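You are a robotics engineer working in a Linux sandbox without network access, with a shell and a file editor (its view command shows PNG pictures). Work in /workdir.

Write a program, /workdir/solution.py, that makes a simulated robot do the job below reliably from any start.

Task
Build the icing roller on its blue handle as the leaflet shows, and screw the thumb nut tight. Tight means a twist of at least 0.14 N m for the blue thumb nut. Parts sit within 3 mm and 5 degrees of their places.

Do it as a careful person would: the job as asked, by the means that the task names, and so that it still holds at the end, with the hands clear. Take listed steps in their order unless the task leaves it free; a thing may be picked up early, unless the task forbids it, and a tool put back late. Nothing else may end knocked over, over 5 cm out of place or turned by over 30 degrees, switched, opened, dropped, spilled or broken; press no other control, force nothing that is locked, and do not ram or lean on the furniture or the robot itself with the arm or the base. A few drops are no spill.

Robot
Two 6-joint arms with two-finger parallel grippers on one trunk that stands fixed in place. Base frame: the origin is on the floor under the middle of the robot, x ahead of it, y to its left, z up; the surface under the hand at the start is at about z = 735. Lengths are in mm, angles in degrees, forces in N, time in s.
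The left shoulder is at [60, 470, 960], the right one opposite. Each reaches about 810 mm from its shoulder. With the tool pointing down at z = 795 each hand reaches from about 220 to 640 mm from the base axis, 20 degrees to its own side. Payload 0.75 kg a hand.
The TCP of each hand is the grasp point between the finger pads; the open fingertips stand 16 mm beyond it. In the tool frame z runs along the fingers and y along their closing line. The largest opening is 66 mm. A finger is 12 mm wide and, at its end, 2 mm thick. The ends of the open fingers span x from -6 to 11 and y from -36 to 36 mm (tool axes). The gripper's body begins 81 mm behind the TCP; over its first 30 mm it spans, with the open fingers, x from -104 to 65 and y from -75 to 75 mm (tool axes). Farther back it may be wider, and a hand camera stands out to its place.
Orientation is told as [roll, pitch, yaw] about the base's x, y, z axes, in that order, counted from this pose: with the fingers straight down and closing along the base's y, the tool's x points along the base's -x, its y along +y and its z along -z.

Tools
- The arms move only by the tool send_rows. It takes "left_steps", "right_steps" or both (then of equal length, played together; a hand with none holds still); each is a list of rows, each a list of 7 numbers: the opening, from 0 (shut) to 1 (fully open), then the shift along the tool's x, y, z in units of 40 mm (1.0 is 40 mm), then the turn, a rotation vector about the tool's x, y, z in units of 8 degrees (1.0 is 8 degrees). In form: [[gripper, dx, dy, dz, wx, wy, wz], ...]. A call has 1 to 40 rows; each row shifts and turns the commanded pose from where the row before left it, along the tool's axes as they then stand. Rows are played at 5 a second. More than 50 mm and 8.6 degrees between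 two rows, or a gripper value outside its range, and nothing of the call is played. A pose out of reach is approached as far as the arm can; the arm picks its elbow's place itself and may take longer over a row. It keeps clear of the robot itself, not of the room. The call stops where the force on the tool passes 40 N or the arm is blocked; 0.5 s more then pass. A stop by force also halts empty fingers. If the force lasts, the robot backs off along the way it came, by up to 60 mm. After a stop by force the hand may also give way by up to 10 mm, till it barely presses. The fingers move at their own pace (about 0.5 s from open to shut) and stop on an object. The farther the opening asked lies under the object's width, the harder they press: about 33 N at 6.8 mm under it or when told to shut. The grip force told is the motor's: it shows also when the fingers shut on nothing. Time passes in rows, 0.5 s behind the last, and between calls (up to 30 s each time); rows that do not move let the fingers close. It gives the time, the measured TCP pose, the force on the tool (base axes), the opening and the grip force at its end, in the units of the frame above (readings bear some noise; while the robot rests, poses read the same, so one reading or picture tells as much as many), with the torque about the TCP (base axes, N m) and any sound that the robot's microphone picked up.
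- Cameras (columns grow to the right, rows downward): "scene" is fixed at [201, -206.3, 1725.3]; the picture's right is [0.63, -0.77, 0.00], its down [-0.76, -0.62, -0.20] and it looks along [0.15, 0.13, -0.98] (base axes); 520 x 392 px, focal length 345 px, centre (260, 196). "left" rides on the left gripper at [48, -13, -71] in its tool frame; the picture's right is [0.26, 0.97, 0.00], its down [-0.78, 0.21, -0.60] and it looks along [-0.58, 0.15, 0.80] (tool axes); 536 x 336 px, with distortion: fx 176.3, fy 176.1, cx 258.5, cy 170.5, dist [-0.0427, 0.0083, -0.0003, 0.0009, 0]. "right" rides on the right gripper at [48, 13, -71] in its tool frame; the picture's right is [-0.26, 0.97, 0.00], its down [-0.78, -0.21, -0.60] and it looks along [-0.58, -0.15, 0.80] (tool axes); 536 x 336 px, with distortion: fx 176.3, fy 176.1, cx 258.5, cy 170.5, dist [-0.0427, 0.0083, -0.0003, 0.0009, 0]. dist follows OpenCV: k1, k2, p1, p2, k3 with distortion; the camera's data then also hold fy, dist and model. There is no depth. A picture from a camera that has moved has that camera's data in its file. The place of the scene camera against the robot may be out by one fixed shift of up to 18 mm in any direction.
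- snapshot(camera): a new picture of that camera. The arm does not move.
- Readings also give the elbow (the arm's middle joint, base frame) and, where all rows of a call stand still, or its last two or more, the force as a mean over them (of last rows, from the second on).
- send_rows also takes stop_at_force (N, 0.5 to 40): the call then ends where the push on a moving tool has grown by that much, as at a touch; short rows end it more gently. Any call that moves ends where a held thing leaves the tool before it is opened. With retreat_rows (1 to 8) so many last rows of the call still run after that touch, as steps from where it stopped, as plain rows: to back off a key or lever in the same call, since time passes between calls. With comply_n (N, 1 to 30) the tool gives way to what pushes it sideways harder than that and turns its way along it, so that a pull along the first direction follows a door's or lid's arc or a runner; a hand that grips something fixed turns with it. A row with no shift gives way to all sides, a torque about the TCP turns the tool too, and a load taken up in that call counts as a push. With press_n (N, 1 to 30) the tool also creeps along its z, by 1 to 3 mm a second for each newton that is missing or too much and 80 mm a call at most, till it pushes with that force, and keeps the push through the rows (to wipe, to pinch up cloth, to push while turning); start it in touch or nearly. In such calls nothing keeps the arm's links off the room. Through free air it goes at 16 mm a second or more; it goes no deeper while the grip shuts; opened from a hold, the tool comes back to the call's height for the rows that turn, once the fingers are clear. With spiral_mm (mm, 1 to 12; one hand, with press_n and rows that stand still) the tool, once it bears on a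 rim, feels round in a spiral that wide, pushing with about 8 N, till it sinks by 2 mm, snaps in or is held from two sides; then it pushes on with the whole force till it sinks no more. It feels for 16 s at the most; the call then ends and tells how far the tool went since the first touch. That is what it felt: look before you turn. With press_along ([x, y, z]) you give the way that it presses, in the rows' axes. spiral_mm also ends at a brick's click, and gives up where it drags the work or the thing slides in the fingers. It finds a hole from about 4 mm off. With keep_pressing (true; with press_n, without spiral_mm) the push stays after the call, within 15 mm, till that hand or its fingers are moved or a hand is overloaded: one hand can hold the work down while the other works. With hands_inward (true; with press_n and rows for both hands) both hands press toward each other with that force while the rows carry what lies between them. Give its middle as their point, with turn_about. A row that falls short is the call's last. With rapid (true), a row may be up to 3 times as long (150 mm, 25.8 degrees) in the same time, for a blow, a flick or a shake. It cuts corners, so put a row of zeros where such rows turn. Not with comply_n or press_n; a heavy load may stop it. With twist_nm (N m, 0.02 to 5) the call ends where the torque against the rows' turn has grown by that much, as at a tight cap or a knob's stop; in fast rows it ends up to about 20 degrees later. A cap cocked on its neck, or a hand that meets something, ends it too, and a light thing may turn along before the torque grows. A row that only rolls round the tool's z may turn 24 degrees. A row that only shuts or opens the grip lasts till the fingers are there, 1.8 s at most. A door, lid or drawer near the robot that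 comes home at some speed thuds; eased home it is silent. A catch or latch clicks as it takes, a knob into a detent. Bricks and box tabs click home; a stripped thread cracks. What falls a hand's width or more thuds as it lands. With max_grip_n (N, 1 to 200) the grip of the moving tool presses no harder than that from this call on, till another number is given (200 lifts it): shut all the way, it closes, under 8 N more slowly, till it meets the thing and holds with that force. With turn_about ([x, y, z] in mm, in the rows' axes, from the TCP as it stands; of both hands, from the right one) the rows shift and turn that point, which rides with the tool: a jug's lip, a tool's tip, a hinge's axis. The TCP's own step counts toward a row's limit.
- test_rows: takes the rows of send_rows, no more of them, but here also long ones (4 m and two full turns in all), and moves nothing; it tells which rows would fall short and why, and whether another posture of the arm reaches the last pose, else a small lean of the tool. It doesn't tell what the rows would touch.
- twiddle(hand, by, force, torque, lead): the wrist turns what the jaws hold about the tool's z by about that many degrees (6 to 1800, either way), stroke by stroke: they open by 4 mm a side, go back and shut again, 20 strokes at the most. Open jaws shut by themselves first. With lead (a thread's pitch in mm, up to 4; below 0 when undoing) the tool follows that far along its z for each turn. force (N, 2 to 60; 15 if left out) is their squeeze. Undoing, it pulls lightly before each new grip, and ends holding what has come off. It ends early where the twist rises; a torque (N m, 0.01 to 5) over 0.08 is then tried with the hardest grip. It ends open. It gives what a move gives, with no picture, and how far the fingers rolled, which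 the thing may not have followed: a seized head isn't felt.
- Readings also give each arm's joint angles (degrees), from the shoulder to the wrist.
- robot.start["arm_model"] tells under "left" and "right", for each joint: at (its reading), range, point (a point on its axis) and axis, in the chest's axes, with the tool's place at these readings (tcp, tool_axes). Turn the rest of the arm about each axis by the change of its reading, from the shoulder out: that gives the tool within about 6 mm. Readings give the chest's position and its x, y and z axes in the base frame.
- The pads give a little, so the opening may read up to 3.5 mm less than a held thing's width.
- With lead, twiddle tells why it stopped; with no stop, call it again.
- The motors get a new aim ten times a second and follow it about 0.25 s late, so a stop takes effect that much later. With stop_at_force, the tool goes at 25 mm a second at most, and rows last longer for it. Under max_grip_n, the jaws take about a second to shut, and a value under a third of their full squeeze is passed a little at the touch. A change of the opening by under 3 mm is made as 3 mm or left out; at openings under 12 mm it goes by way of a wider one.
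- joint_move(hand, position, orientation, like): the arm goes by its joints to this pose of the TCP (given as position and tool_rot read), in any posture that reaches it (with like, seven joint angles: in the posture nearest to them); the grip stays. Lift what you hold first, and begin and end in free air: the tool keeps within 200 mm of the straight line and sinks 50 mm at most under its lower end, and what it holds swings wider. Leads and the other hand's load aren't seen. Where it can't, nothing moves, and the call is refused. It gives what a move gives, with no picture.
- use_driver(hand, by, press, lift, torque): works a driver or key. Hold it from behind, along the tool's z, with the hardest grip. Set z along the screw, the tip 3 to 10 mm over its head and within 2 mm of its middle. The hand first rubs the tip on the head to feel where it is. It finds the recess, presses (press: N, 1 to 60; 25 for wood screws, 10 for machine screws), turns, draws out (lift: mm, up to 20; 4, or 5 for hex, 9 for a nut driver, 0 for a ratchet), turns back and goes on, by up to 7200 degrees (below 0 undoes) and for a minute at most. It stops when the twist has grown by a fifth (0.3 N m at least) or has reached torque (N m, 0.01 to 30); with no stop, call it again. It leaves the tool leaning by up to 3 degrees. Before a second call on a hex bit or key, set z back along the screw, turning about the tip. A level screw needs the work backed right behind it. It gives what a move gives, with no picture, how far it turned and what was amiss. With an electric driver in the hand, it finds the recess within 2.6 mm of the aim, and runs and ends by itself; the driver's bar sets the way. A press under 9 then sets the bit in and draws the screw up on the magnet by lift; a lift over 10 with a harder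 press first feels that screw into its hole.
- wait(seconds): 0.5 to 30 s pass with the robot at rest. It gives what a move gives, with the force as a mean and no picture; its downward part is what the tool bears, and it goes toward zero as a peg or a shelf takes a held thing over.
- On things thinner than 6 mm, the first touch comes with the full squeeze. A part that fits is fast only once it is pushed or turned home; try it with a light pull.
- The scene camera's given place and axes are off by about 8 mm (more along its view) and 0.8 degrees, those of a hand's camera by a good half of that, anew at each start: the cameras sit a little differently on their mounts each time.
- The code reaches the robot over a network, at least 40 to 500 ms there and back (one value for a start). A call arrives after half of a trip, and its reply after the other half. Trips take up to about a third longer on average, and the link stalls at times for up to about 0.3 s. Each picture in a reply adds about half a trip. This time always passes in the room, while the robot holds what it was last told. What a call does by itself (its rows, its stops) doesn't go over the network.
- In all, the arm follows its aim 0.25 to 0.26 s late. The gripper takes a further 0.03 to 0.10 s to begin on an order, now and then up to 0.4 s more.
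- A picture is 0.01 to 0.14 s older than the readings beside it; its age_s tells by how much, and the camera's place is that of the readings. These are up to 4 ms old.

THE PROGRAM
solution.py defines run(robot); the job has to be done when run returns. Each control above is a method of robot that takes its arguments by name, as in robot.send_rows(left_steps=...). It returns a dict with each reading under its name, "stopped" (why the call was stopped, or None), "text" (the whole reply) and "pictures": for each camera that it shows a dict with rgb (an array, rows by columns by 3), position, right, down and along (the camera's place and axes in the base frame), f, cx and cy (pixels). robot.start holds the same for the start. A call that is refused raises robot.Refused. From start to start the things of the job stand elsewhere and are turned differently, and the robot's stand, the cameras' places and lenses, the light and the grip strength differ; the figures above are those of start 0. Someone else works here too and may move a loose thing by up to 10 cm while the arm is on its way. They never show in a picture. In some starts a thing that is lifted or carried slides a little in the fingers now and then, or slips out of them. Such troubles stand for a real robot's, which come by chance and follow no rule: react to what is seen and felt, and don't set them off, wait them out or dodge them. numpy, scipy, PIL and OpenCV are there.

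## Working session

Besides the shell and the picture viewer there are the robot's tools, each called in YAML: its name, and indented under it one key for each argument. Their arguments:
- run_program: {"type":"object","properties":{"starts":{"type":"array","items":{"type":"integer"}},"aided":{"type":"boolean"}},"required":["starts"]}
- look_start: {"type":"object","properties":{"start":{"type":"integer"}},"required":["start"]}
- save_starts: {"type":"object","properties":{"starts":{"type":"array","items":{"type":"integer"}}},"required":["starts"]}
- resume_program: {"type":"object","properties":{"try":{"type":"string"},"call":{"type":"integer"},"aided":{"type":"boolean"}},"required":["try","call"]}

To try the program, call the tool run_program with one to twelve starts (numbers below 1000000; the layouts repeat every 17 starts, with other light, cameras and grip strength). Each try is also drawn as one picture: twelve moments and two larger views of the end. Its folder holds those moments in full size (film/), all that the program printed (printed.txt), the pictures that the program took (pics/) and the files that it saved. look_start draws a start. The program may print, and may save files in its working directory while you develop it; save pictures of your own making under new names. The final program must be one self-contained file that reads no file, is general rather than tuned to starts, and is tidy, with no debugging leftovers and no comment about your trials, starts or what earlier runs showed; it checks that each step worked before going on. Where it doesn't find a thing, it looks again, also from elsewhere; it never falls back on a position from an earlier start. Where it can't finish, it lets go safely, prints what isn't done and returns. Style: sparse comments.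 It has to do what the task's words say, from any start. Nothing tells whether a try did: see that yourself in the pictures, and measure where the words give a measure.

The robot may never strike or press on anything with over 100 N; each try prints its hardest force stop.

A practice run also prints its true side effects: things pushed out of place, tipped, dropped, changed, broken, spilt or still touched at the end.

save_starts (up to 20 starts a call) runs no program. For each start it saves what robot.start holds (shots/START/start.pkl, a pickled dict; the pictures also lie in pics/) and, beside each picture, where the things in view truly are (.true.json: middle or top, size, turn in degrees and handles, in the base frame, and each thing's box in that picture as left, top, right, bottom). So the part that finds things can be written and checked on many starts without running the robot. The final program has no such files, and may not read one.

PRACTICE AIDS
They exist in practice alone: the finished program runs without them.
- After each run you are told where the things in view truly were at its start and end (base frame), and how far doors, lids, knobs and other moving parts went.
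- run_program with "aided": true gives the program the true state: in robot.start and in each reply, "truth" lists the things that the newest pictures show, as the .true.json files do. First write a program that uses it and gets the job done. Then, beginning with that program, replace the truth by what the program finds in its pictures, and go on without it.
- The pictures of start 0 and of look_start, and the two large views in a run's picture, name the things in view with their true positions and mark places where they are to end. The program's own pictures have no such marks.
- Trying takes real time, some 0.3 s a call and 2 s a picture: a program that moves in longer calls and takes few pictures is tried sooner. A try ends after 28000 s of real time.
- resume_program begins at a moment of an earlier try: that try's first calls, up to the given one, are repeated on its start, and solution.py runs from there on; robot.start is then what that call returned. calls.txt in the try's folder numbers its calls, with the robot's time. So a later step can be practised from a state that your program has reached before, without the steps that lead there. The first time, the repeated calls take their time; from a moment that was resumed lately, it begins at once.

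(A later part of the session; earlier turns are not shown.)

```bash
cd /workdir; sed -n 1,420p src.py
```

```text
"""Builds the icing roller on its handle and screws the thumb nut tight."""
import cv2
import numpy as np
from scipy.optimize import least_squares
from scipy.spatial.transform import Rotation
from scipy.special import expit

TABLE = 735.
UP = np.array([0., 0., 1.])
DOWN = np.diag([-1., 1., -1.])
LEAFLET = ['white', 'pink', 'black', 'teal', 'black', 'purple', 'white', 'blue']
# Radius of the top face, radius of the side, height, radius of the bore. Rose is pink or purple.
SHAPE = {'white': (25., 25., 16., 5.5), 'black': (12.6, 12.6, 16., 5.8), 'teal': (20.05, 20.1, 16., 5.5),
         'pink': (20.4, 20.6, 16., 5.7), 'purple': (19.8, 20.2, 16., 5.6), 'rose': (20.1, 20.4, 16., 5.6),
         'orange': (20.8, 20.8, 16., 5.2), 'blue': (14.85, 14.85, 17., 4.45)}
BLOCK_TOP, COLLAR_TOP, ROD_TOP = TABLE + 50, TABLE + 84, TABLE + 209
PLATFORM_EDGE, PLATFORM_TOP = 175., TABLE + 98

UPPER_ARM, FOREARM, HAND = 305.85, 300., 199.75
JOINT_LOW = np.array([-170., -85., 14., -165., 12., -165.])
JOINT_HIGH = np.array([170., 79., 160., 165., 121., 165.])
FRICTION = np.array([.18, 1.15, .6, .22, .25, .25])
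# Outline of a finger as the hand's camera sees it, y counted from the pad.
FINGER = np.array([[14.34, 13.88, -12.], [8.53, .32, 17.85], [-1.52, -.09, 16.79], [-16.44, 4.01, -25.]])
# Spread of an arm's errors: joint zeros, shoulder place, shoulder tilt, camera place, camera turn.
ARM_SPREAD = np.r_[1, 1, 1, 3, 3, 3, 3, 3, 3, .3, .3, 4, 4, 4, .35, .35, .35]
SCENE_SPREAD = np.r_[10, 10, 12, .8, .8, .8]

norm = np.linalg.norm


def unit(v):
    return v / norm(v, axis=-1, keepdims=True)


def turn(degrees):
    return Rotation.from_rotvec(degrees, degrees=True).as_matrix()


def spin(axis, degrees):
    angle = np.radians(degrees)
    R = np.zeros(np.shape(angle) + (3, 3))
    j, k = (axis + 1) % 3, (axis + 2) % 3
    R[..., axis, axis] = 1
    R[..., j, j] = R[..., k, k] = np.cos(angle)
    R[..., k, j], R[..., j, k] = np.sin(angle), -np.sin(angle)
    return R


def frame(axis):
    x = unit(np.cross([0., 1., 0.], axis))
    return np.c_[x, np.cross(axis, x), axis]


def circle(radius, n=32):
    angle = np.linspace(0, 2 * np.pi, n, endpoint=False)
    return radius * np.c_[np.cos(angle), np.sin(angle), np.zeros(n)]


def grow(mask, by):
    shape = cv2.getStructuringElement(cv2.MORPH_ELLIPSE, (2 * abs(by) + 1,) * 2)
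    return (cv2.dilate if by > 0 else cv2.erode)(mask.astype(np.uint8), shape) > 0


def balls(low, high, radius=11):
    sides = [np.linspace(a + radius, b - radius, int((b - a - 2 * radius) / 20) + 2) for a, b in zip(low, high)]
    centres = np.stack(np.meshgrid(*sides), -1).reshape(-1, 3)
    return np.c_[centres, np.full(len(centres), radius)]


HAND_BALLS = np.vstack([balls((-23, -77, -100), (23, 77, -77)), balls((-28, -30, -200), (28, 30, -100)),
                        balls((-112, -25, -140), (-28, 25, -97))])


def forward(q):
    """Elbow, wrist, TCP and tool axes, counted from the shoulder."""
    q = np.moveaxis(q, -1, 0)
    upper = spin(2, q[0]) @ spin(1, q[1])
    fore = upper @ spin(1, q[2])
    R = fore @ spin(2, q[3]) @ spin(1, q[4]) @ spin(2, q[5])
    elbow = UPPER_ARM * upper[..., 2]
    wrist = elbow + FOREARM * fore[..., 2]
    return elbow, wrist, wrist + HAND * R[..., 2], R


def inverse(p, R):
    wrist = p - HAND * R[..., 2]
    far = norm(wrist, axis=-1)
    elbow = np.arccos(np.clip((far ** 2 - UPPER_ARM ** 2 - FOREARM ** 2) / (2 * UPPER_ARM * FOREARM), -1, 1))
    lift = np.arccos(wrist[..., 2] / far) - np.arctan2(FOREARM * np.sin(elbow), UPPER_ARM + FOREARM * np.cos(elbow))
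    q = np.degrees([np.arctan2(wrist[..., 1], wrist[..., 0]), lift, elbow])
    M = np.swapaxes(spin(2, q[0]) @ spin(1, q[1] + q[2]), -1, -2) @ R
    rest = [np.arctan2(M[..., 1, 2], M[..., 0, 2]), np.arccos(np.clip(M[..., 2, 2], -1, 1)),
            np.arctan2(M[..., 2, 1], -M[..., 2, 0])]
    return np.stack([*q, *np.degrees(rest)], -1)


class View:
    """A picture, its camera's place, and its colours measured against the table's wood."""

    def __init__(self, picture, source, reading):
        self.source, self.reading = source, reading
        self.focal = np.array([picture['f'], picture.get('fy', picture['f'])])
        self.centre = np.array([picture['cx'], picture['cy']])
        self.lens = np.array(picture.get('dist', [0.] * 5), float)
        rgb = np.asarray(picture['rgb'], np.float32)
        self.size = np.array(rgb.shape[1::-1])
        self.light = 255 * (rgb / 255) ** 2.2
        self.classify(rgb)
        self.locate()

    def locate(self):
        self.p, self.R = self.source.camera(self.reading, self.source.error)

    def classify(self, rgb):
        log = np.log(cv2.GaussianBlur(rgb, (0, 0), .7) + 4)
        red, blue, level = log[..., 0] - log[..., 1], log[..., 2] - log[..., 1], log[..., 1]
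        wood = (red > .02) & (red < .36) & (blue < -.15) & (blue > -.5) & (red - blue > .3) & (level > 4.3)
        if wood.sum() < 500:
            wood[:] = True
        wood = np.hypot(red - np.median(red[wood]), blue - np.median(blue[wood])) < .09
        wood &= level > np.percentile(level[wood], 75) - .7 if wood.any() else True
        planes = np.dstack([red, blue, level, np.ones_like(red)])
        small = cv2.resize(planes * wood[..., None], None, fx=.25, fy=.25, interpolation=cv2.INTER_AREA)
        local = cv2.GaussianBlur(small, (0, 0), 4) + .03 * cv2.GaussianBlur(small, (0, 0), 16)
        local += 1e-4 * small.mean((0, 1)) + 1e-12
        red, blue, level = np.moveaxis(planes[..., :3] - cv2.resize(local[..., :3] / local[..., 3:], red.shape[::-1]), 2, 0)
        chroma, hue = np.hypot(red, blue), np.degrees(np.arctan2(blue, red)) % 360
        self.bluish = blue - red
        self.wood = (chroma < .13) & (level > -.6)
        self.walnut = (level < -.55) & (red > -.02) & (blue < .08)
        self.dark = (level < -1) & (np.hypot(red + .13, blue - .24) < .2)
        self.masks = {
            'white': (chroma > .15) & (chroma < .47) & (hue > 100) & (hue < 145) & (level > -.25),
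            'black': (level < -.5) & (chroma < .5) & (red < .05) & (blue > .05),
            'rose': (chroma > .27 + .13 * (hue > 85)) & (hue > 28) & (hue < 105) & (level > -1.7),
            'blue': (chroma > .47) & (hue > 115) & (hue < 152) & (level > -1.5),
            'teal': (chroma > .5) & (hue >= 152) & (hue < 185) & (level > -1.5),
            'orange': (chroma > .28) & (hue > 285) & (hue < 335) & (level > -.9)}

    def project(self, points):
        local = (points - self.p) @ self.R
        x, y = np.moveaxis(local[..., :2] / np.maximum(local[..., 2:], 1e-3), -1, 0)
        r = x * x + y * y
        k1, k2, p1, p2, k3 = self.lens
        gain = 1 + r * (k1 + r * (k2 + r * k3))
        bent = np.stack([x * gain + 2 * p1 * x * y + p2 * (r + 2 * x * x),
                         y * gain + 2 * p2 * x * y + p1 * (r + 2 * y * y)], -1)
        return np.clip(bent * self.focal + self.centre, -3000, 3000)

    def rays(self, pixels):
        flat = ((pixels - self.centre) / self.focal).reshape(-1, 1, 2)
        flat = cv2.undistortPointsIter(flat, np.eye(3), self.lens, None, None, (3, 30, 1e-9)).reshape(pixels.shape)
        return np.concatenate([flat, np.ones_like(flat[..., :1])], -1) @ self.R.T

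    def sample(self, image, pixels):
        flat = pixels.astype(np.float32).reshape(-1, pixels.shape[-2], 2)
        return cv2.remap(image.astype(np.float32), flat, None, cv2.INTER_LINEAR).reshape(pixels.shape[:-1])

    def shows(self, mask, points):
        return self.sample(mask, self.project(points))

    def meet(self, point, z):
        return self.p + (point - self.p) * (z - self.p[2]) / (point[2] - self.p[2])

    def outline(self, top, shape, axis=UP):
        rim = top + circle(shape[1]) @ frame(axis).T
        return cv2.convexHull(self.project(np.vstack([rim, rim - shape[2] * axis])).astype(np.float32))[:, 0]

    def fill(self, polygon):
        mask = np.zeros(self.wood.shape, np.uint8)
        return cv2.fillConvexPoly(mask, np.round(polygon).astype(np.int32), 1) > 0


def ring_layers(rays, eye, top, axis, shape, blur):
    """How much each pixel shows of a ring's faces and its background, with terms for their shading."""
    face_radius, side_radius, height, bore = shape
    axes = frame(axis)
    eye, rays = (eye - top) @ axes, rays @ axes
    slope = rays[..., :2] / np.minimum(rays[..., 2:], -1e-3)
    upper, drop = eye[:2] - slope * eye[2], -slope * height
    nearest = upper + drop * np.clip(-(upper * drop).sum(-1) / ((drop * drop).sum(-1) + 1e-9), 0, 1)[..., None]

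    def within(offset, *radii):
        r = np.hypot(offset[..., 0], offset[..., 1]) + 1e-6
        sharp = 1.7 / blur / (np.hypot(*np.gradient(r)) + 1e-6)
        return [r] + [expit((radius - r) * sharp) for radius in radii]

    _, face, hole = within(upper, face_radius, bore)
    r, body = within(nearest, side_radius)
    through = within(upper + drop, bore)[1] * hole
    body = np.maximum(body, face)
    back, side, face = 1 - body, body - face, face - hole
    u, v = np.moveaxis(np.clip(upper / face_radius, -3, 3), -1, 0)
    return np.stack([face, side, hole - through, through, back, face * u, face * v, side * nearest[..., 0] / r,
                     side * nearest[..., 1] / r, back * u, back * v,
                     back * np.exp(-np.maximum(r - side_radius, 0) / 5)], -1).reshape(-1, 12)


def fit_layers(layers, pixels, usable, prior):
    """Fits the parameters of a drawing to the pixels; the colours of its layers are free."""
    x, weight = np.zeros(len(prior)), usable * 1.
    for step in range(14):
        drawn = layers(x)
        weighted = drawn * weight[:, None]
        spread = np.linalg.solve(weighted.T @ drawn + .01 * np.eye(drawn.shape[1]), weighted.T)
        colours = spread @ pixels
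        miss = pixels - drawn @ colours
        square = (miss * miss).sum(1)
        noise = max(np.median(square[usable]), 12)
        weight = usable / (1 + square / (noise * (9 if step > 2 else 40)))
        root = np.sqrt(weight / noise)[:, None]
        slopes = [(layers(x + .05 * e) - drawn) @ colours / .05 for e in np.eye(len(x))]
        J = np.array([((s - drawn @ (spread @ s)) * root).ravel() for s in slopes])
        change = np.linalg.solve(J @ J.T + np.diag(prior), J @ (miss * root).ravel() - prior * x)
        x += change / max(1, abs(change).max() / 1.5)
        if step > 3 and abs(change).max() < .02:
            break
    return x, colours, np.sqrt(square[usable].mean())


class Sight:
    """A point found in a view; the errors are in pixels and as a share of the range."""

    def __init__(self, view, kind, point, across, along):
        self.view, self.kind, self.thing = view, kind, None
        self.local = (point - view.p) @ view.R
        self.across = np.hypot(across / view.focal[0], .25 / norm(self.local))
        self.along, self.residual = along, 0.

    @property
    def point(self):
        return self.view.p + self.view.R @ self.local


def fit_ring(view, kind, top, axis=UP):
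    shape = SHAPE[kind]
    outline = view.outline(top, shape, axis)
    size = np.sqrt(cv2.contourArea(outline) / np.pi)
    if not 2.5 < size < 110:
        return None
    pad, stride = int(4 + size * .2), 1 + int(size / 28)
    low = np.maximum(outline.min(0) - pad, 0).astype(int)
    high = np.minimum(outline.max(0) + pad + 1, view.size).astype(int)
    if (high - low).min() < 6 * stride:
        return None
    window = np.s_[low[1]:high[1]:stride, low[0]:high[0]:stride]
    rays = view.rays(np.dstack(np.mgrid[window][::-1]))
    inside = view.fill(outline)
    around = grow(inside, pad) & ~grow(inside, 3)
    foreign = ~view.wood & around
    if kind != 'black':
        foreign |= view.dark & ~grow(inside, -int(size * .55))
    usable = (grow(inside, pad) & ~grow(foreign, 1))[window].ravel()
    if usable.sum() < 40 or not around.any():
        return None
    far = norm(top - view.p)
    steps = frame((top - view.p) / far) * [far / view.focal[0], far / view.focal[0], far / size]

    def layers(x):
        return ring_layers(rays, view.p, top + steps @ x[:3], axis, shape, np.exp(x[3] / 2) / stride)

    x, colours, miss = fit_layers(layers, view.light[window].reshape(-1, 3), usable, np.array([.02, .02, .1, 1]))
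    sight = Sight(view, kind, top + steps @ x[:3], .3, (.05 if kind == 'black' else .012) + .15 / size)
    sight.miss = miss / (norm(colours[0] - colours[4]) + 1)
    sight.seen = usable @ layers(x)[:, :4].sum(1) * (stride + stride * x[2] / size) ** 2 / (np.pi * size ** 2)
    sight.on_wood = view.wood[around].mean()
    sight.bluish = np.median(view.shows(view.bluish, sight.point + circle(.6 * shape[0]) @ frame(axis).T))
    return sight


def find_rings(view, slack):
    sights = []
    for kind, mask in view.masks.items():
        shape = SHAPE[kind]
        level = TABLE + shape[2]
        mask = cv2.morphologyEx(mask.astype(np.uint8), cv2.MORPH_OPEN, np.ones((3, 3), np.uint8))
        for contour in cv2.findContours(mask, cv2.RETR_EXTERNAL, cv2.CHAIN_APPROX_NONE)[0]:
            moments = cv2.moments(cv2.convexHull(contour))
            if len(contour) < 12 or moments['m00'] < 12:
                continue
            ray = unit(view.rays(np.array([moments['m10'], moments['m01']]) / moments['m00']))
            if ray[2] > -.4:
                continue
            rise = UP * (2 if kind == 'white' else 8)
            middle = view.meet(view.p + ray, level - rise[2])
            if not (100 < middle[0] < 800 and abs(middle[1]) < 750):
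                continue
            share = (moments['m00'] + len(contour) / 2) / cv2.contourArea(view.outline(middle + rise, shape))
            if not .45 < share < 1.9:
                continue
            sight = fit_ring(view, kind, view.p + (middle - view.p) / np.sqrt(share if share > .9 else 1) + rise)
            sight = sight and fit_ring(view, kind, sight.point)
            if sight and sight.miss < .33 and sight.seen > .6 and sight.on_wood > .3:
                if abs(np.log((view.p[2] - sight.point[2]) / (view.p[2] - level))) < slack + 2 * sight.along:
                    sights.append(sight)
    return sights


def find_fingers(view, arm):
    """How far the hand's camera sits from its drawn place, by the outlines of the fingers."""
    points, along = [], []
    for side in (1, -1):
        corners = (FINGER + [0, arm.opening / 2, 0]) * [1, side, 1]
        for a, b, n, end in zip(corners, corners[1:], (10, 4, 10), (.08, .25, .08)):
            points.append(np.linspace(a + end * (b - a), b - end * (b - a), n))
            along.append(np.tile((b - a) * side, (n, 1)))
    points, along = np.vstack(points), np.vstack(along)

    def pixels(shift, tool=points):
        return view.project(view.p + (tool - shift - arm.eye) @ arm.eye_axes @ view.R.T)

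    base = pixels(0)
    normal = unit((pixels(0, points + .01 * along) - base)[:, ::-1] * [1, -1])
    normal *= -np.sign(normal[12, 0] * (base[12, 0] - base[36, 0]))
    grey = view.light.mean(2)
    smooth = np.log(cv2.GaussianBlur(grey, (0, 0), 1) + 2.5)
    shifts = np.mgrid[-14:15:1.5, -14:15:1.5, -14:15:2].reshape(3, -1).T
    tried = pixels(shifts[:, None])
    step = view.sample(smooth, tried + 3 * normal) - view.sample(smooth, tried - 3 * normal)
    shift = shifts[np.minimum(step, 1.5).mean(1).argmax()]
    for width in (5, 3.5, 3):
        start = pixels(shift)
        profile = view.sample(grey, start[:, None] + np.linspace(-width, width, 25)[:, None] * normal[:, None])
        finger, beyond = profile[:, :3].mean(1, keepdims=True), profile[:, -3:].mean(1, keepdims=True)
        edge = width - width / 12 * (np.clip((profile - finger) / (beyond - finger + 1e-6), 0, 1).sum(1) - .5)
        clear = (beyond > 3 * finger)[:, 0]
        if clear.sum() < 36:
            return None
        fit = least_squares(lambda s: (((pixels(s) - start) * normal).sum(1) - edge)[clear], shift,
                            loss='soft_l1', f_scale=.3)
        shift = fit.x
    return shift if fit.fun.std() < .6 else None


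class Failed(Exception):
    pass


class SceneCamera:
    spread = SCENE_SPREAD

    def __init__(self):
        self.error, self.known = np.zeros(6), 0

    @staticmethod
    def reading(picture):
        axes = Rotation.from_matrix(np.c_[picture['right'], picture['down'], picture['along']])
        return np.r_[picture['position'], axes.as_rotvec(degrees=True)]

    @staticmethod
    def camera(reading, error):
        return reading[..., :3] + error[:3], turn(error[3:]) @ turn(reading[..., 3:])

    def misfit(self, error):
        return error / self.spread


class Arm:
    """One arm. Joint vectors are as the motors read them; poses are the true ones."""
    spread = ARM_SPREAD

    def __init__(self, robot, name):
        side = 1 if name == 'left' else -1
        self.robot, self.name, self.side = robot, name, side
        self.shoulder = np.array([60., 470. * side, 960.])
        self.eye = np.array([48., -12.75 * side, -70.7])
        right, along = unit(np.array([[.256 * side, .9667, 0.], [-.5769, .1528 * side, .8024]]))
        self.eye_axes = np.c_[right, np.cross(along, right), along]
        self.error, self.known, self.finger_shifts = np.zeros(len(self.spread)), 0, []
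        self.lag = np.zeros((3, 6))
        self.grip = 1.
        self.note(robot.start)
        self.aim, self.aim_known = self.q - self.sag(self.q), False

    def note(self, reply):
        rpy = reply[self.name + '_tool_rot']
        axes = Rotation.from_euler('xyz', rpy, degrees=True).as_matrix() @ DOWN
        self.q = inverse(np.array(reply[self.name + '_position']) - self.shoulder, axes)
        self.opening = reply[self.name + '_opening']
        self.force = np.array(reply[self.name + '_ft_force'])
        self.reply = reply

    def chain(self, q, error):
        tilt = turn(np.r_[error[9:11], 0])
        *points, R = forward(q + error[:6])
        return [self.shoulder + error[6:9] + p @ tilt.T for p in points] + [tilt @ R]

    def pose(self, q=None):
        return self.chain(self.q if q is None else q, self.error)[2:]

    def joints(self, p, R):
        tilt = turn(np.r_[self.error[9:11], 0])
        return inverse((p - self.shoulder - self.error[6:9]) @ tilt, tilt.T @ R) - self.error[:6]

    def camera(self, q, error):
        p, R = self.chain(q, error)[2:]
        return p + R @ (self.eye + error[11:14]), R @ turn(error[14:]) @ self.eye_axes

    def misfit(self, error):
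        if not self.finger_shifts:
            return error / self.spread
        tip = np.array([4., 0., 8.]) - self.eye
        seen = tip - np.median(self.finger_shifts, axis=0)
        return np.r_[error / self.spread, ((tip - error[11:14]) @ turn(error[14:]) - seen) / .4]

    def body(self, q, opening, holding):
        """Balls that fill the hand, what it holds and the arm."""
        pad = opening / 2
        finger = np.array([[3.5, pad + 1.5, 13, 5.5], [3, pad + 4, 2, 9], [1, pad + 5, -12, 10.9], [0, pad + 8, -22, 15],
                           [0, pad + 8, -36, 20], [0, pad + 7, -55, 25]])
        balls = [finger, finger * [1, -1, 1, 1], HAND_BALLS, np.c_[self.eye + [[5, 0, -9], [-12, 0, -17]], [15, 11]]]
        if holding:
            balls.append(np.c_[np.vstack([circle(15, 6), [0, 0, 0]]) + [2, 0, 12], np.full(7, 10)])
        balls = np.vstack(balls)
        elbow, wrist, p, R = self.chain(q, self.error)
        share = np.linspace(0, 1, 14)[:, None]
        links = elbow[..., None, :] + share * (wrist - elbow)[..., None, :]
        points = np.concatenate([p[..., None, :] + balls[:, :3] @ np.swapaxes(R, -1, -2), links], -2)
        return points, np.r_[balls[:, 3], np.full(14, 27)]
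```

```bash
cd /workdir; sed -n 420,790p src.py; cat dev/exp1.py dev/tail.py
```

```text
        return points, np.r_[balls[:, 3], np.full(14, 27)]

    def reaches(self, q):
        return ((q > JOINT_LOW) & (q < JOINT_HIGH)).all(-1)

    def above(self, azimuth, radius, z, roll):
        """Joints for an upright tool, by its bearing and distance from the shoulder."""
        q = inverse(spin(2, azimuth) @ [radius, 0, z - self.shoulder[2]], DOWN)
        return np.r_[q[:5], roll]

    @staticmethod
    def sag(q):
        droop = np.zeros(np.shape(q))
        droop[..., 1] = .0032 * norm(forward(q)[2][..., :2], axis=-1)
        droop[..., 2] = .25
        return droop

    def call(self, tool, **arguments):
        reply = getattr(self.robot, tool)(**arguments)
        self.note(reply)
        if reply.get('stopped') or 'out of reach' in reply.get('text', ''):
            self.aim, self.aim_known = self.q.copy(), False
            return False
        return True

    def play(self, aims, **options):
        """Sends the commanded pose through these joint vectors; tells whether all rows ran."""
        aims = np.vstack([self.aim, aims])
        while True:
            p, R = forward(aims)[2:]
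            shift = np.einsum('nij,ni->nj', R[:-1], np.diff(p, axis=0))
            twist = Rotation.from_matrix(R[:-1].transpose(0, 2, 1) @ R[1:]).as_rotvec(degrees=True)
            long = np.flatnonzero((norm(shift, axis=1) > 48) | (norm(twist, axis=1) > 8.4))
            if not len(long):
                break
            aims = np.insert(aims, long + 1, (aims[long] + aims[long + 1]) / 2, axis=0)
        rows = np.c_[np.full(len(shift), self.grip), shift / 40, twist / 8].tolist()
        for i in range(0, len(rows), 40):
            if not self.call('send_rows', **{self.name + '_steps': rows[i:i + 40]}, **options):
                return False
        self.aim = aims[-1]
        return True

    def follow(self, path, learn=True, **options):
        """Leads each joint by its friction along the path, then takes the lead off so that it rests."""
        heading, last, aims = np.zeros(6, int), self.q.copy(), []
        for q, droop in zip(path, self.sag(path)):
            moving = abs(q - last) > .06
            heading = np.where(moving, np.sign(q - last), heading).astype(int)
            last = np.where(moving, q, last)
            aims.append(q - droop + FRICTION * heading - self.lag[heading, range(6)])
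        rest = path[-1] - droop - (self.lag[1] + self.lag[-1]) / 2
        done = self.play(np.vstack([aims, aims[-1], rest]), **options)
        if done and learn:
            self.lag[heading, range(6)] += .5 * np.clip(self.q - path[-1], -1, 1) * (heading != 0)
            self.lag[0] = (self.lag[1] + self.lag[-1]) / 2
        return done

    def sweep(self, *goals):
        """Rows for a path that is straight in the joints from goal to goal."""
        parts = []
        for a, b in zip((self.q,) + goals, goals):
            p, R = forward(np.linspace(a, b, 9))[2:]
            angle = Rotation.from_matrix(R[:-1].transpose(0, 2, 1) @ R[1:]).magnitude().max()
            rows = 8 * max(norm(np.diff(p, axis=0), axis=1).max() / 32, np.degrees(angle) / 7.5)
            parts.append(np.linspace(a, b, int(rows) + 2)[1:])
        return np.vstack(parts)

    def line(self, p, R, step):
        start, axes = self.pose()
        share = np.linspace(0, 1, int(norm(p - start) / step) + 2)[1:, None]
        swing = Rotation.from_matrix(R @ axes.T).as_rotvec(degrees=True)
        return self.joints(start + share * (p - start), turn(np.minimum(3 * share, 1) * swing) @ axes)

    def settle(self, p, R, within, tries=5):
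        for _ in range(tries):
            miss = self.pose()[0] - p
            if np.hypot(norm(miss[:2]), miss[2] / 1.5) < within or not self.follow(self.joints(p, R)[None]):
                break
        return norm((self.pose()[0] - p)[:2])

    def renew_aim(self):
        """Sets the commanded pose outright; only in free air."""
        if not self.aim_known:
            aim = np.clip(self.q - self.sag(self.q), JOINT_LOW, JOINT_HIGH)
            p, R = forward(aim)[2:]
            rpy = Rotation.from_matrix(R @ DOWN).as_euler('xyz', degrees=True)
            if self.call('joint_move', hand=self.name, position=(p + self.shoulder).tolist(), orientation=rpy.tolist(),
                         like=list(self.reply[self.name + '_joint angles'])):
                self.aim, self.aim_known = aim, True

    def set_opening(self, width):
        self.grip = float(np.clip(width / 66, 0, 1))
        self.play(self.aim[None])


class Thing:
    def __init__(self, kind, top):
        self.kind, self.top, self.level, self.gone, self.sights = kind, top, top[2], False, []

    def weight(self):
        return sum((1 if isinstance(s.view.source, Arm) else .3) / (1 + (s.residual / 2) ** 2) for s in self.sights)


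class World:
    """Where the parts lie and how arms and cameras are out of true, fitted together to all sights."""

    def __init__(self, sources):
        self.sources, self.things, self.views = sources, [], []
        self.rod, self.stacked = None, 0
        self.bare, self.unknown = np.zeros((160, 280), bool), np.zeros((160, 280))

    def parts(self, kind=None):
        return [t for t in self.things if not t.gone and t.kind in SHAPE and kind in (None, t.kind)]

    def add(self, view):
        settled = view.source.known >= 3
        sights = find_rings(view, .06 if settled else .16)
        self.views.append(view)
        if not settled and self.match(view, sights, 4., 11.) >= 2:
            self.adjust(30, 10, 4)
            for thing in self.things:
                thing.sights = [s for s in thing.sights if s.view is not view]
            sights = find_rings(view, .07)
        matched = self.match(view, sights, 2., 0.)
        if settled or matched >= 3 or not self.things:
            for sight in sights:
                if sight.thing is None:
                    sight.thing = Thing(sight.kind, view.meet(sight.point, TABLE + SHAPE[sight.kind][2]))
                    sight.thing.sights.append(sight)
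                    self.things.append(sight.thing)
        view.source.known += matched >= 3
        self.adjust(6, 3)
        if view.source.known:
            self.prune(view)
        return sights

    def match(self, view, sights, tolerance, largest_turn):
        """Pairs sights with known parts, after the turn of the camera that pairs the most."""
        pairs = [(s, t) for s in sights for t in self.parts(s.kind)]
        if not pairs:
            return 0
        seen = unit(np.array([s.point for s, _ in pairs]) - view.p)
        offsets = np.array([t.top for _, t in pairs]) - view.p
        known = unit(offsets)
        limit = np.maximum(np.radians(tolerance), 6 / norm(offsets, axis=1))
        turns = [np.zeros(3)] + [w for w in np.degrees(np.cross(seen, known)) if norm(w) < largest_turn]
        misses = [norm(seen @ turn(w).T - known, axis=1) / limit for w in turns]
        best = max(misses, key=lambda m: np.maximum(1 - m * m, 0).sum())
        taken = []
        for i in np.argsort(best):
            sight, thing = pairs[i]
            if best[i] < 1 and sight.thing is None and thing not in taken:
                sight.thing = thing
                thing.sights.append(sight)
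                taken.append(thing)
        return len(taken)

    def prune(self, view):
        for thing in self.parts():
            face = thing.top + circle(.6 * SHAPE[thing.kind][0], 12)
            if all(s.view is not view for s in thing.sights) and view.shows(view.wood, face).min() > .5:
                thing.gone = True
        parts = self.parts()
        for i, old in enumerate(parts):
            for new in parts[i + 1:]:
                if new.kind == old.kind and norm(new.top - old.top) < 22:
                    old.gone = True

    def adjust(self, *scales):
        things = [t for t in self.things if t.sights]
        sights = [s for t in things for s in t.sights]
        if not sights:
            return
        owner = np.array([i for i, t in enumerate(things) for _ in t.sights])
        tops = np.array([t.top for t in things])
        free = np.array([[300, 300, 1e-3 if t.kind in SHAPE else 2] for t in things])
        level = np.array([t.level for t in things])
        local = np.array([s.local for s in sights])
        across, along = np.array([[s.across, s.along] for s in sights]).T
        groups = [np.flatnonzero([s.view.source is source for s in sights]) for source in self.sources]
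        readings = np.array([s.view.reading for s in sights])
        ends = np.cumsum([len(source.error) for source in self.sources])

        def misses(x):
            *errors, moved = np.split(x, ends)
            points = tops + moved.reshape(-1, 3) * free
            expected = np.zeros_like(local)
            for source, error, group in zip(self.sources, errors, groups):
                if len(group):
                    p, R = source.camera(readings[group], error)
                    expected[group] = np.einsum('ni,nij->nj', points[owner[group]] - p, R)
            miss = np.c_[(unit(expected) - unit(local)) / across[:, None],
                         np.log(norm(expected, axis=1) / norm(local, axis=1)) / along]
            priors = [source.misfit(error) for source, error in zip(self.sources, errors)]
            drift = (points - np.c_[tops[:, :2], level]) / free
            return np.concatenate([miss.ravel(), *priors, drift.ravel()])

        x = np.concatenate([source.error for source in self.sources] + [np.zeros(tops.size)])
        for scale in scales + scales[-1:]:
            now = misses(x)
            size = norm(now[:4 * len(sights)].reshape(-1, 4), axis=1)
            weight = np.ones(len(now))
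            weight[:4 * len(sights)] = np.repeat(1 / (1 + (size / scale) ** 2), 4)
            J = np.array([misses(x + 1e-4 * e) - now for e in np.eye(len(x))]) / 1e-4
            x = x - np.linalg.solve((J * weight) @ J.T, (J * weight) @ now)
        *errors, moved = np.split(x, ends)
        for source, error in zip(self.sources, errors):
            source.error = error
        for thing, top in zip(things, tops + moved.reshape(-1, 3) * free):
            thing.top = top
        for sight, miss in zip(sights, size):
            sight.residual = miss
        for view in self.views:
            view.locate()

    def confirmed(self, kind):
        """The parts of a kind that a hand's camera has seen, the best attested first."""
        parts = [t for t in self.parts(kind) if t.weight() > 0 and not self.at_rod(t.top)]
        return sorted(parts, key=lambda t: -t.weight())

    def at_rod(self, point):
        return self.rod is not None and norm((point - self.rod.top)[:2]) < 45

    def map_table(self):
        """How high unknown things may stand: twice their distance from table that was seen bare."""
        cells = np.mgrid[100:900:5., -700:700:5., TABLE:TABLE + 1].reshape(3, 160, 280).transpose(1, 2, 0)
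        bare = np.zeros(cells.shape[:2], bool)
        for view in self.views:
            if view.source.known:
                bare |= view.shows(grow(view.wood, -1), cells) > .5
        self.bare = bare.copy()
        for x, y, radius, _ in self.cylinders():
            bare |= np.hypot(cells[..., 0] - x, cells[..., 1] - y) < radius + 12
        gap = 5 * cv2.distanceTransform((~bare).astype(np.uint8), cv2.DIST_L2, 5)
        self.unknown = np.where(gap > 6, np.clip(2 * gap + 10, 0, 275), 0)

    @staticmethod
    def cell(points):
        index = np.clip(np.round((points[..., :2] - [100, -700]) / 5).astype(int), 0, [159, 279])
        return index[..., 0], index[..., 1]

    def cylinders(self, skip=None):
        found = [(*t.top[:2], SHAPE[t.kind][1] + 1, t.top[2]) for t in self.parts()
                 if t is not skip and t.weight() > .5 and not self.at_rod(t.top)]
        if self.rod is not None:
            levels = [(46, BLOCK_TOP), (17, COLLAR_TOP), (5, ROD_TOP)] + [(25, self.stack_top)] * (self.stacked > 0)
            found += [(*self.rod.top[:2], radius, top) for radius, top in levels]
        return found

    @property
    def stack_top(self):
        return COLLAR_TOP + 16 * self.stacked

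    def clearance(self, arm, q, skip=None, opening=66., holding=False):
        """Least gap from the arm to known things, and how deep the hand dips into space not seen free."""
        points, radii = arm.body(q, opening, holding)
        x, y, z = np.moveaxis(points, -1, 0)

        def beyond(a, b):
            return np.hypot(np.maximum(a, 0), np.maximum(b, 0)) + np.minimum(np.maximum(a, b), 0)

        gap = np.minimum(beyond(x - PLATFORM_EDGE, z - PLATFORM_TOP), z - TABLE + 30 * (radii < 11))
        for cx, cy, radius, top in self.cylinders(skip):
            gap = np.minimum(gap, beyond(np.hypot(x - cx, y - cy) - radius, z - top))
        height = self.unknown[self.cell(points)]
        dip = np.where((height > 0) & (radii < 26), TABLE + height + radii - z, 0)
        return (gap - radii).min(-1), np.maximum(dip, 0).max(-1)

    def find_handle(self):
        """The place where the views agree on a white collar over a dark block."""
        grid = np.mgrid[220:700:4., -500:500:4., 0:1].reshape(3, -1).T
        score = np.zeros(len(grid))
        for view in self.views:
            if view.source.known:
                collar = view.shows(view.masks['white'], grid[:, None] + circle(10, 6) + COLLAR_TOP * UP)
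                block = view.shows(view.walnut, grid[:, None] + circle(26, 8) + BLOCK_TOP * UP)
                score += collar.mean(1) * block.mean(1)
        return grid[score.argmax()], score


class Job:
    def __init__(self, robot):
        self.robot = robot
        self.arms = [Arm(robot, 'right'), Arm(robot, 'left')]
        self.scene = SceneCamera()
        self.world = World(self.arms + [self.scene])
        self.holding = None

    def picture(self, arm):
        return View(self.robot.snapshot(camera=arm.name)['pictures'][arm.name], arm, arm.q.copy())

    def look(self, arm):
        view = self.picture(arm)
        if len(arm.finger_shifts) < 5 and arm.opening > 60:
            shift = find_fingers(view, arm)
            arm.finger_shifts += [] if shift is None else [shift]
        return view, self.world.add(view)

    def look_scene(self):
        picture = self.robot.snapshot(camera='scene')['pictures']['scene']
        self.world.add(View(picture, self.scene, self.scene.reading(picture)))

    def park(self, arm):
        goal = arm.above(0, 240, 1060, 0)
        if abs(arm.q - goal).max() > 5:
            self.travel(arm, goal)

    def travel(self, arm, goal, skip=None):
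        """Moves through free air by the shortest of some ways that keep clear of everything."""
        for other in self.arms:
            if other is not arm and abs(other.q[0]) > 10 and self.world.views:
                self.park(other)
        for _ in range(3):
            ways = [self.detours(arm, end) for end in (arm.q, goal)]
            paths = [arm.sweep(*a, *b, goal) for a in ways[0] for b in ways[1]]
            best, least = None, np.inf
            for path in sorted(paths, key=len):
                if len(path) < least:
                    cost = len(path) + self.hazard(arm, path, skip)
                    best, least = (path, cost) if cost < least else (best, least)
            if arm.follow(best):
                return arm.renew_aim()
            arm.renew_aim()
        raise Failed('the %s arm is blocked on its way' % arm.name)

    def detours(self, arm, end):
        p = forward(end)[2]
        radius, z = norm(p[:2]), p[2] + arm.shoulder[2]
        spots = [(min(radius, 510), max(z, 1010)), (min(radius, 560), max(z, 900)), (300, max(z, 900)), (300, 1030)]
        vias = [arm.above(end[0], r, h, roll) for r, h in spots for roll in (end[5], end[5] / 3)]
        return [()] + [(q,) for q in vias if arm.reaches(q)]

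    def hazard(self, arm, path, skip):
        path = np.vstack([arm.q, path])
        path = np.insert(path, range(1, len(path)), (path[1:] + path[:-1]) / 2, axis=0)
        gap, dip = self.world.clearance(arm, path, skip, arm.opening, self.holding is arm)
        rows = np.arange(len(path))
        wanted = np.minimum(30, np.minimum(gap[0] - 2 + 3 * rows, gap[-1] - 2 + 3 * rows[::-1]))
        low = TABLE + 70 - arm.pose(path)[0][:, 2]
        return 3 * np.maximum(wanted - gap, 0).max() + .3 * dip.max() + np.maximum(low[1:-1], 0).max(initial=0)

    def survey(self):
        for arm in self.arms:
            self.park(arm)
        self.look_scene()
        for arm in self.arms[::-1]:
            for azimuth, radius, z, roll in ((25, 330, 1045, 10), (55, 400, 1040, 130), (68, 380, 1040, 20), (45, 420, 1040, -60)):
                self.travel(arm, arm.above(-arm.side * azimuth, radius, z, -arm.side * roll))
                self.look(arm)

    def grasps(self, arm, middle, leans, heights, skip=None, opening=66., offset=1.5, cants=(0,)):
        """Tool poses round a part's middle, the best first, each with its cost and lean."""
        yaw, lean, cant = [a.ravel() for a in np.meshgrid(np.arange(0, 360, 10.), leans, cants)]
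        R = spin(2, yaw) @ DOWN @ spin(0, cant) @ spin(1, lean)
        rise = 6 * abs(np.sin(np.radians(lean))) + opening / 2 * abs(np.sin(np.radians(cant)))
        p = middle - R @ [offset, 0, 12] + np.outer(rise, UP)
        q = arm.joints(p + np.reshape(heights, (-1, 1, 1)) * UP, R[None])
        ok = np.flatnonzero(arm.reaches(q).all(0))
        if not len(ok):
            return []
        gap, dip = self.world.clearance(arm, q[:, ok], skip, opening)
        gap, dip = gap.min(0), dip.max(0)
        strain = np.maximum(24 - q[:, ok, 2].min(0), 0) + np.maximum(25 - q[:, ok, 4].min(0), 0)
        cost = abs(lean[ok]) + 4 * abs(cant[ok]) + 2.5 * np.maximum(22 - gap, 0) + .5 * dip + .05 * abs(q[0, ok, 5]) + strain
        return [(c, p[i], R[i], lean[i]) for c, g, i in sorted(zip(cost, gap, ok)) if g > 3]

NAME={'white guide ring':'white','pink pearl ring':'rose','black spacer':'black','teal zigzag ring':'teal','purple wave ring':'rose','blue thumb nut':'blue','orange ribbed ring':'orange'}
def extra(r):
    return ' | '.join(l for l in r['text'].split('\n') if not l.startswith(('left','right_','chest','t:','right joints')))
def run(robot):
    j=Job(robot); w=j.world; T=list(robot.start['truth'])
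    j.survey()
    for e in robot.log: T+=e[2].get('truth',[])
    H,_=w.find_handle(); w.rod=Thing('rod',H+ROD_TOP*UP); w.map_table()
    arm=min(j.arms,key=lambda a:norm(a.shoulder-w.rod.top))
    def gauge():
        A=[];B=[]
        for t in w.parts():
            c=[np.array(x['centre'][:2]) for x in T if NAME.get(x['name'])==t.kind and norm(x['centre'][:2]-t.top[:2])<9]
            if c and t.weight()>2: A.append(complex(*np.mean(c,0)));B.append(complex(*t.top[:2]))
        k=np.polyfit(A,B,1); h=complex(*[x['centre'][:2] for x in T if x['name']=='roller handle'][0]); z=np.polyval(k,h)
        print('gauge',abs(k[0]),z-h,'res',np.abs(np.polyval(k,A)-B))
        return np.array([z.real,z.imag,ROD_TOP])
    print('handle',H); w.rod.top=gauge()
    for roll,dx,dz in((0,-15,45),(90,-15,45),(-90,-15,45),(-40,0,28),(40,-40,28)):
        q=arm.joints(w.rod.top+dz*UP,DOWN); q[5]=roll; p,R=arm.pose(q); p=p-R@[dx,0,0]
        j.travel(arm,arm.joints(p,R)); j.look(arm)
    print('cal',arm.error); w.rod.top=gauge()
    def state(tag,p): print('   %-8s'%tag,arm.pose()[0]-p,arm.force,'op %.1f'%arm.opening,'t %.0f'%arm.reply['t'])
    def truth(kind): print('   truth',[(x['name'][:6],x['centre'],x['tilt'],x['yaw']) for x in robot.truth if (x['name'] in NAME or 'handle' in x['name']) and norm(x['centre'][:2]-w.rod.top[:2])<25])
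    for step,name in enumerate(LEAFLET):
        kind='rose' if name in('pink','purple') else name
        opening=min(66,2*SHAPE[kind][1]+24); C=[]
        cand=[t for t in w.confirmed(kind) if t.weight()>1.5 and any(NAME.get(x['name'])==kind and norm(x['centre'][:2]-t.top[:2])<9 for x in T)]
        if kind=='rose': cand=sorted(cand,key=lambda t:np.median([s.bluish for s in t.sights]))[:1]
        for t in cand:
            g=j.grasps(arm,t.top-8*UP,np.arange(-32,33,4) if kind!='blue' else [0],[0,30,60],t,opening,0 if kind=='blue' else 1.5,(0,-4,4))
            if g: C.append((g[0],t))
        if not C: print(name,'not reachable'); continue
        (cost,p,R,lean),t=max(C,key=lambda c:c[0][0]); old=t.top.copy()
        print(name,t.top,'cost %.0f lean %d'%(cost,lean),arm.joints(p,R))
        arm.grip=opening/66; j.travel(arm,arm.joints(p+60*UP,R),t); state('hover',p+60*UP)
        view,S=j.look(arm); S=[s for s in S if s.kind==kind and norm(s.point-old)<110]
        if not S: print('   not seen'); continue
        s=min(S,key=lambda s:norm(s.point-old)); top=view.meet(s.point,old[2]); print('   seen',s.point-old,top-old); p=p+top-old
        arm.follow(arm.line(p,R,12)); state('down',p); arm.settle(p,R,1.2); state('settled',p)
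        view=j.picture(arm); s=fit_ring(view,name,top); pp,RR=arm.pose()
        if s: print('   low',s.point-top,'miss %.2f'%s.miss); top=view.meet(s.point,old[2])
        held=(top-pp)@RR; print('   in tool',held); held[1]=0
        arm.set_opening(0); state('shut',p); j.picture(arm); t.gone=True; j.holding=arm
        arm.follow(arm.line(p+60*UP,R,15)); state('lifted',p+60*UP); j.picture(arm)
        G=j.grasps(arm,w.rod.top+40*UP,[lean],[0],None,arm.opening); R=G[0][2]
        h=SHAPE[kind][2]; seat=w.rod.top+h*UP-R@held
        j.travel(arm,arm.joints(seat+25*UP,R)); state('over',seat+25*UP); j.picture(arm)
        arm.follow(arm.line(seat+5*UP,R,7)); state('pre',seat+5*UP); arm.settle(seat+5*UP,R,.7); state('settled',seat+5*UP); j.picture(arm); truth(kind)
        depth=[1,4,8,12,18,26,40,60,80] if kind!='blue' else [0,2]
        limit=min(80-held[2]-h+10+16, ROD_TOP-w.stack_top-1)
        for d in depth:
            d=min(d,limit); arm.follow(arm.line(seat-d*UP,R,3),learn=False); state('d%d'%d,seat-d*UP)
            if (arm.pose()[0]-seat)[2]+d>3.5 and kind!='blue':
                j.picture(arm); truth(kind)
                if d>12: break
                arm.call('send_rows',**{arm.name+'_steps':[[0]*7]*10},press_n=10,spiral_mm=5,press_along=(-UP@R).tolist()); print(extra(arm.reply)); state('spiral',seat)
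                arm.aim,arm.aim_known=arm.q-arm.sag(arm.q),False; seat[:2]=arm.pose()[0][:2]
            if d==limit: break
        j.picture(arm); truth(kind)
        if kind=='blue': break
        arm.set_opening(opening); j.holding=None; w.stacked+=1
        arm.follow(arm.line(seat+25*UP,R,15)); arm.renew_aim(); j.picture(arm); truth(kind)
    if j.holding:
        for k in range(2):
            q=arm.joints(seat-(2+k*.3)*UP,R); q[5]+=70*(k+1); path=np.linspace(arm.q,q,11)[1:]; arm.follow(path,learn=False); state('turn',seat); print(arm.reply[arm.name+'_wrist_torque']); j.picture(arm); truth('blue')
        for k in range(9):
            arm.call('twiddle',hand=arm.name,by=360 if k<2 else 720,force=20,torque=.22,lead=1.5); print(extra(arm.reply)); state('twiddle',seat); print(arm.q); j.picture(arm); truth('blue')
            if 'twist' in extra(arm.reply) and k>1: break
        arm.aim,arm.aim_known=arm.q-arm.sag(arm.q),False
        arm.set_opening(66); arm.follow(arm.line(seat+30*UP,arm.pose()[1],10)); arm.renew_aim(); j.holding=None; j.picture(arm); truth('blue')
    q=arm.joints(w.rod.top+[-110,0,0],DOWN@spin(1,-20)); j.travel(arm,q); j.picture(arm)
    q=arm.joints(w.rod.top+[70,-40,45],DOWN@spin(1,-25))
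    if arm.reaches(q): j.travel(arm,q); j.picture(arm)
    j.park(arm)


# ---- dev tail ----
import pickle as _pickle, traceback as _tb
np.set_printoptions(precision=1, suppress=True, linewidth=170)


class Logged:
    def __init__(self, robot):
        self._r, self.start, self.Refused, self.log, self.truth = robot, robot.start, robot.Refused, [('start', None, dict(robot.start))], robot.start.get('truth')

    def __getattr__(self, name):
        def call(**k):
            r = getattr(self._r, name)(**k)
            self.log.append((name, k, r))
            self.truth = r.get('truth', self.truth)
            if r.get('stopped') or 'out of reach' in r.get('text', ''):
                print('  [call %d %s] %s' % (len(self.log) - 1, name, ' | '.join(l for l in r['text'].split('\n') if 'stopped' in l or 'reach' in l)))
            return r
        return call


_run = run


def run(robot):
    r = Logged(robot)
    try:
        _run(r)
    except Exception:
        print(_tb.format_exc())
    _pickle.dump(r.log, open('log.pkl', 'wb'))
```

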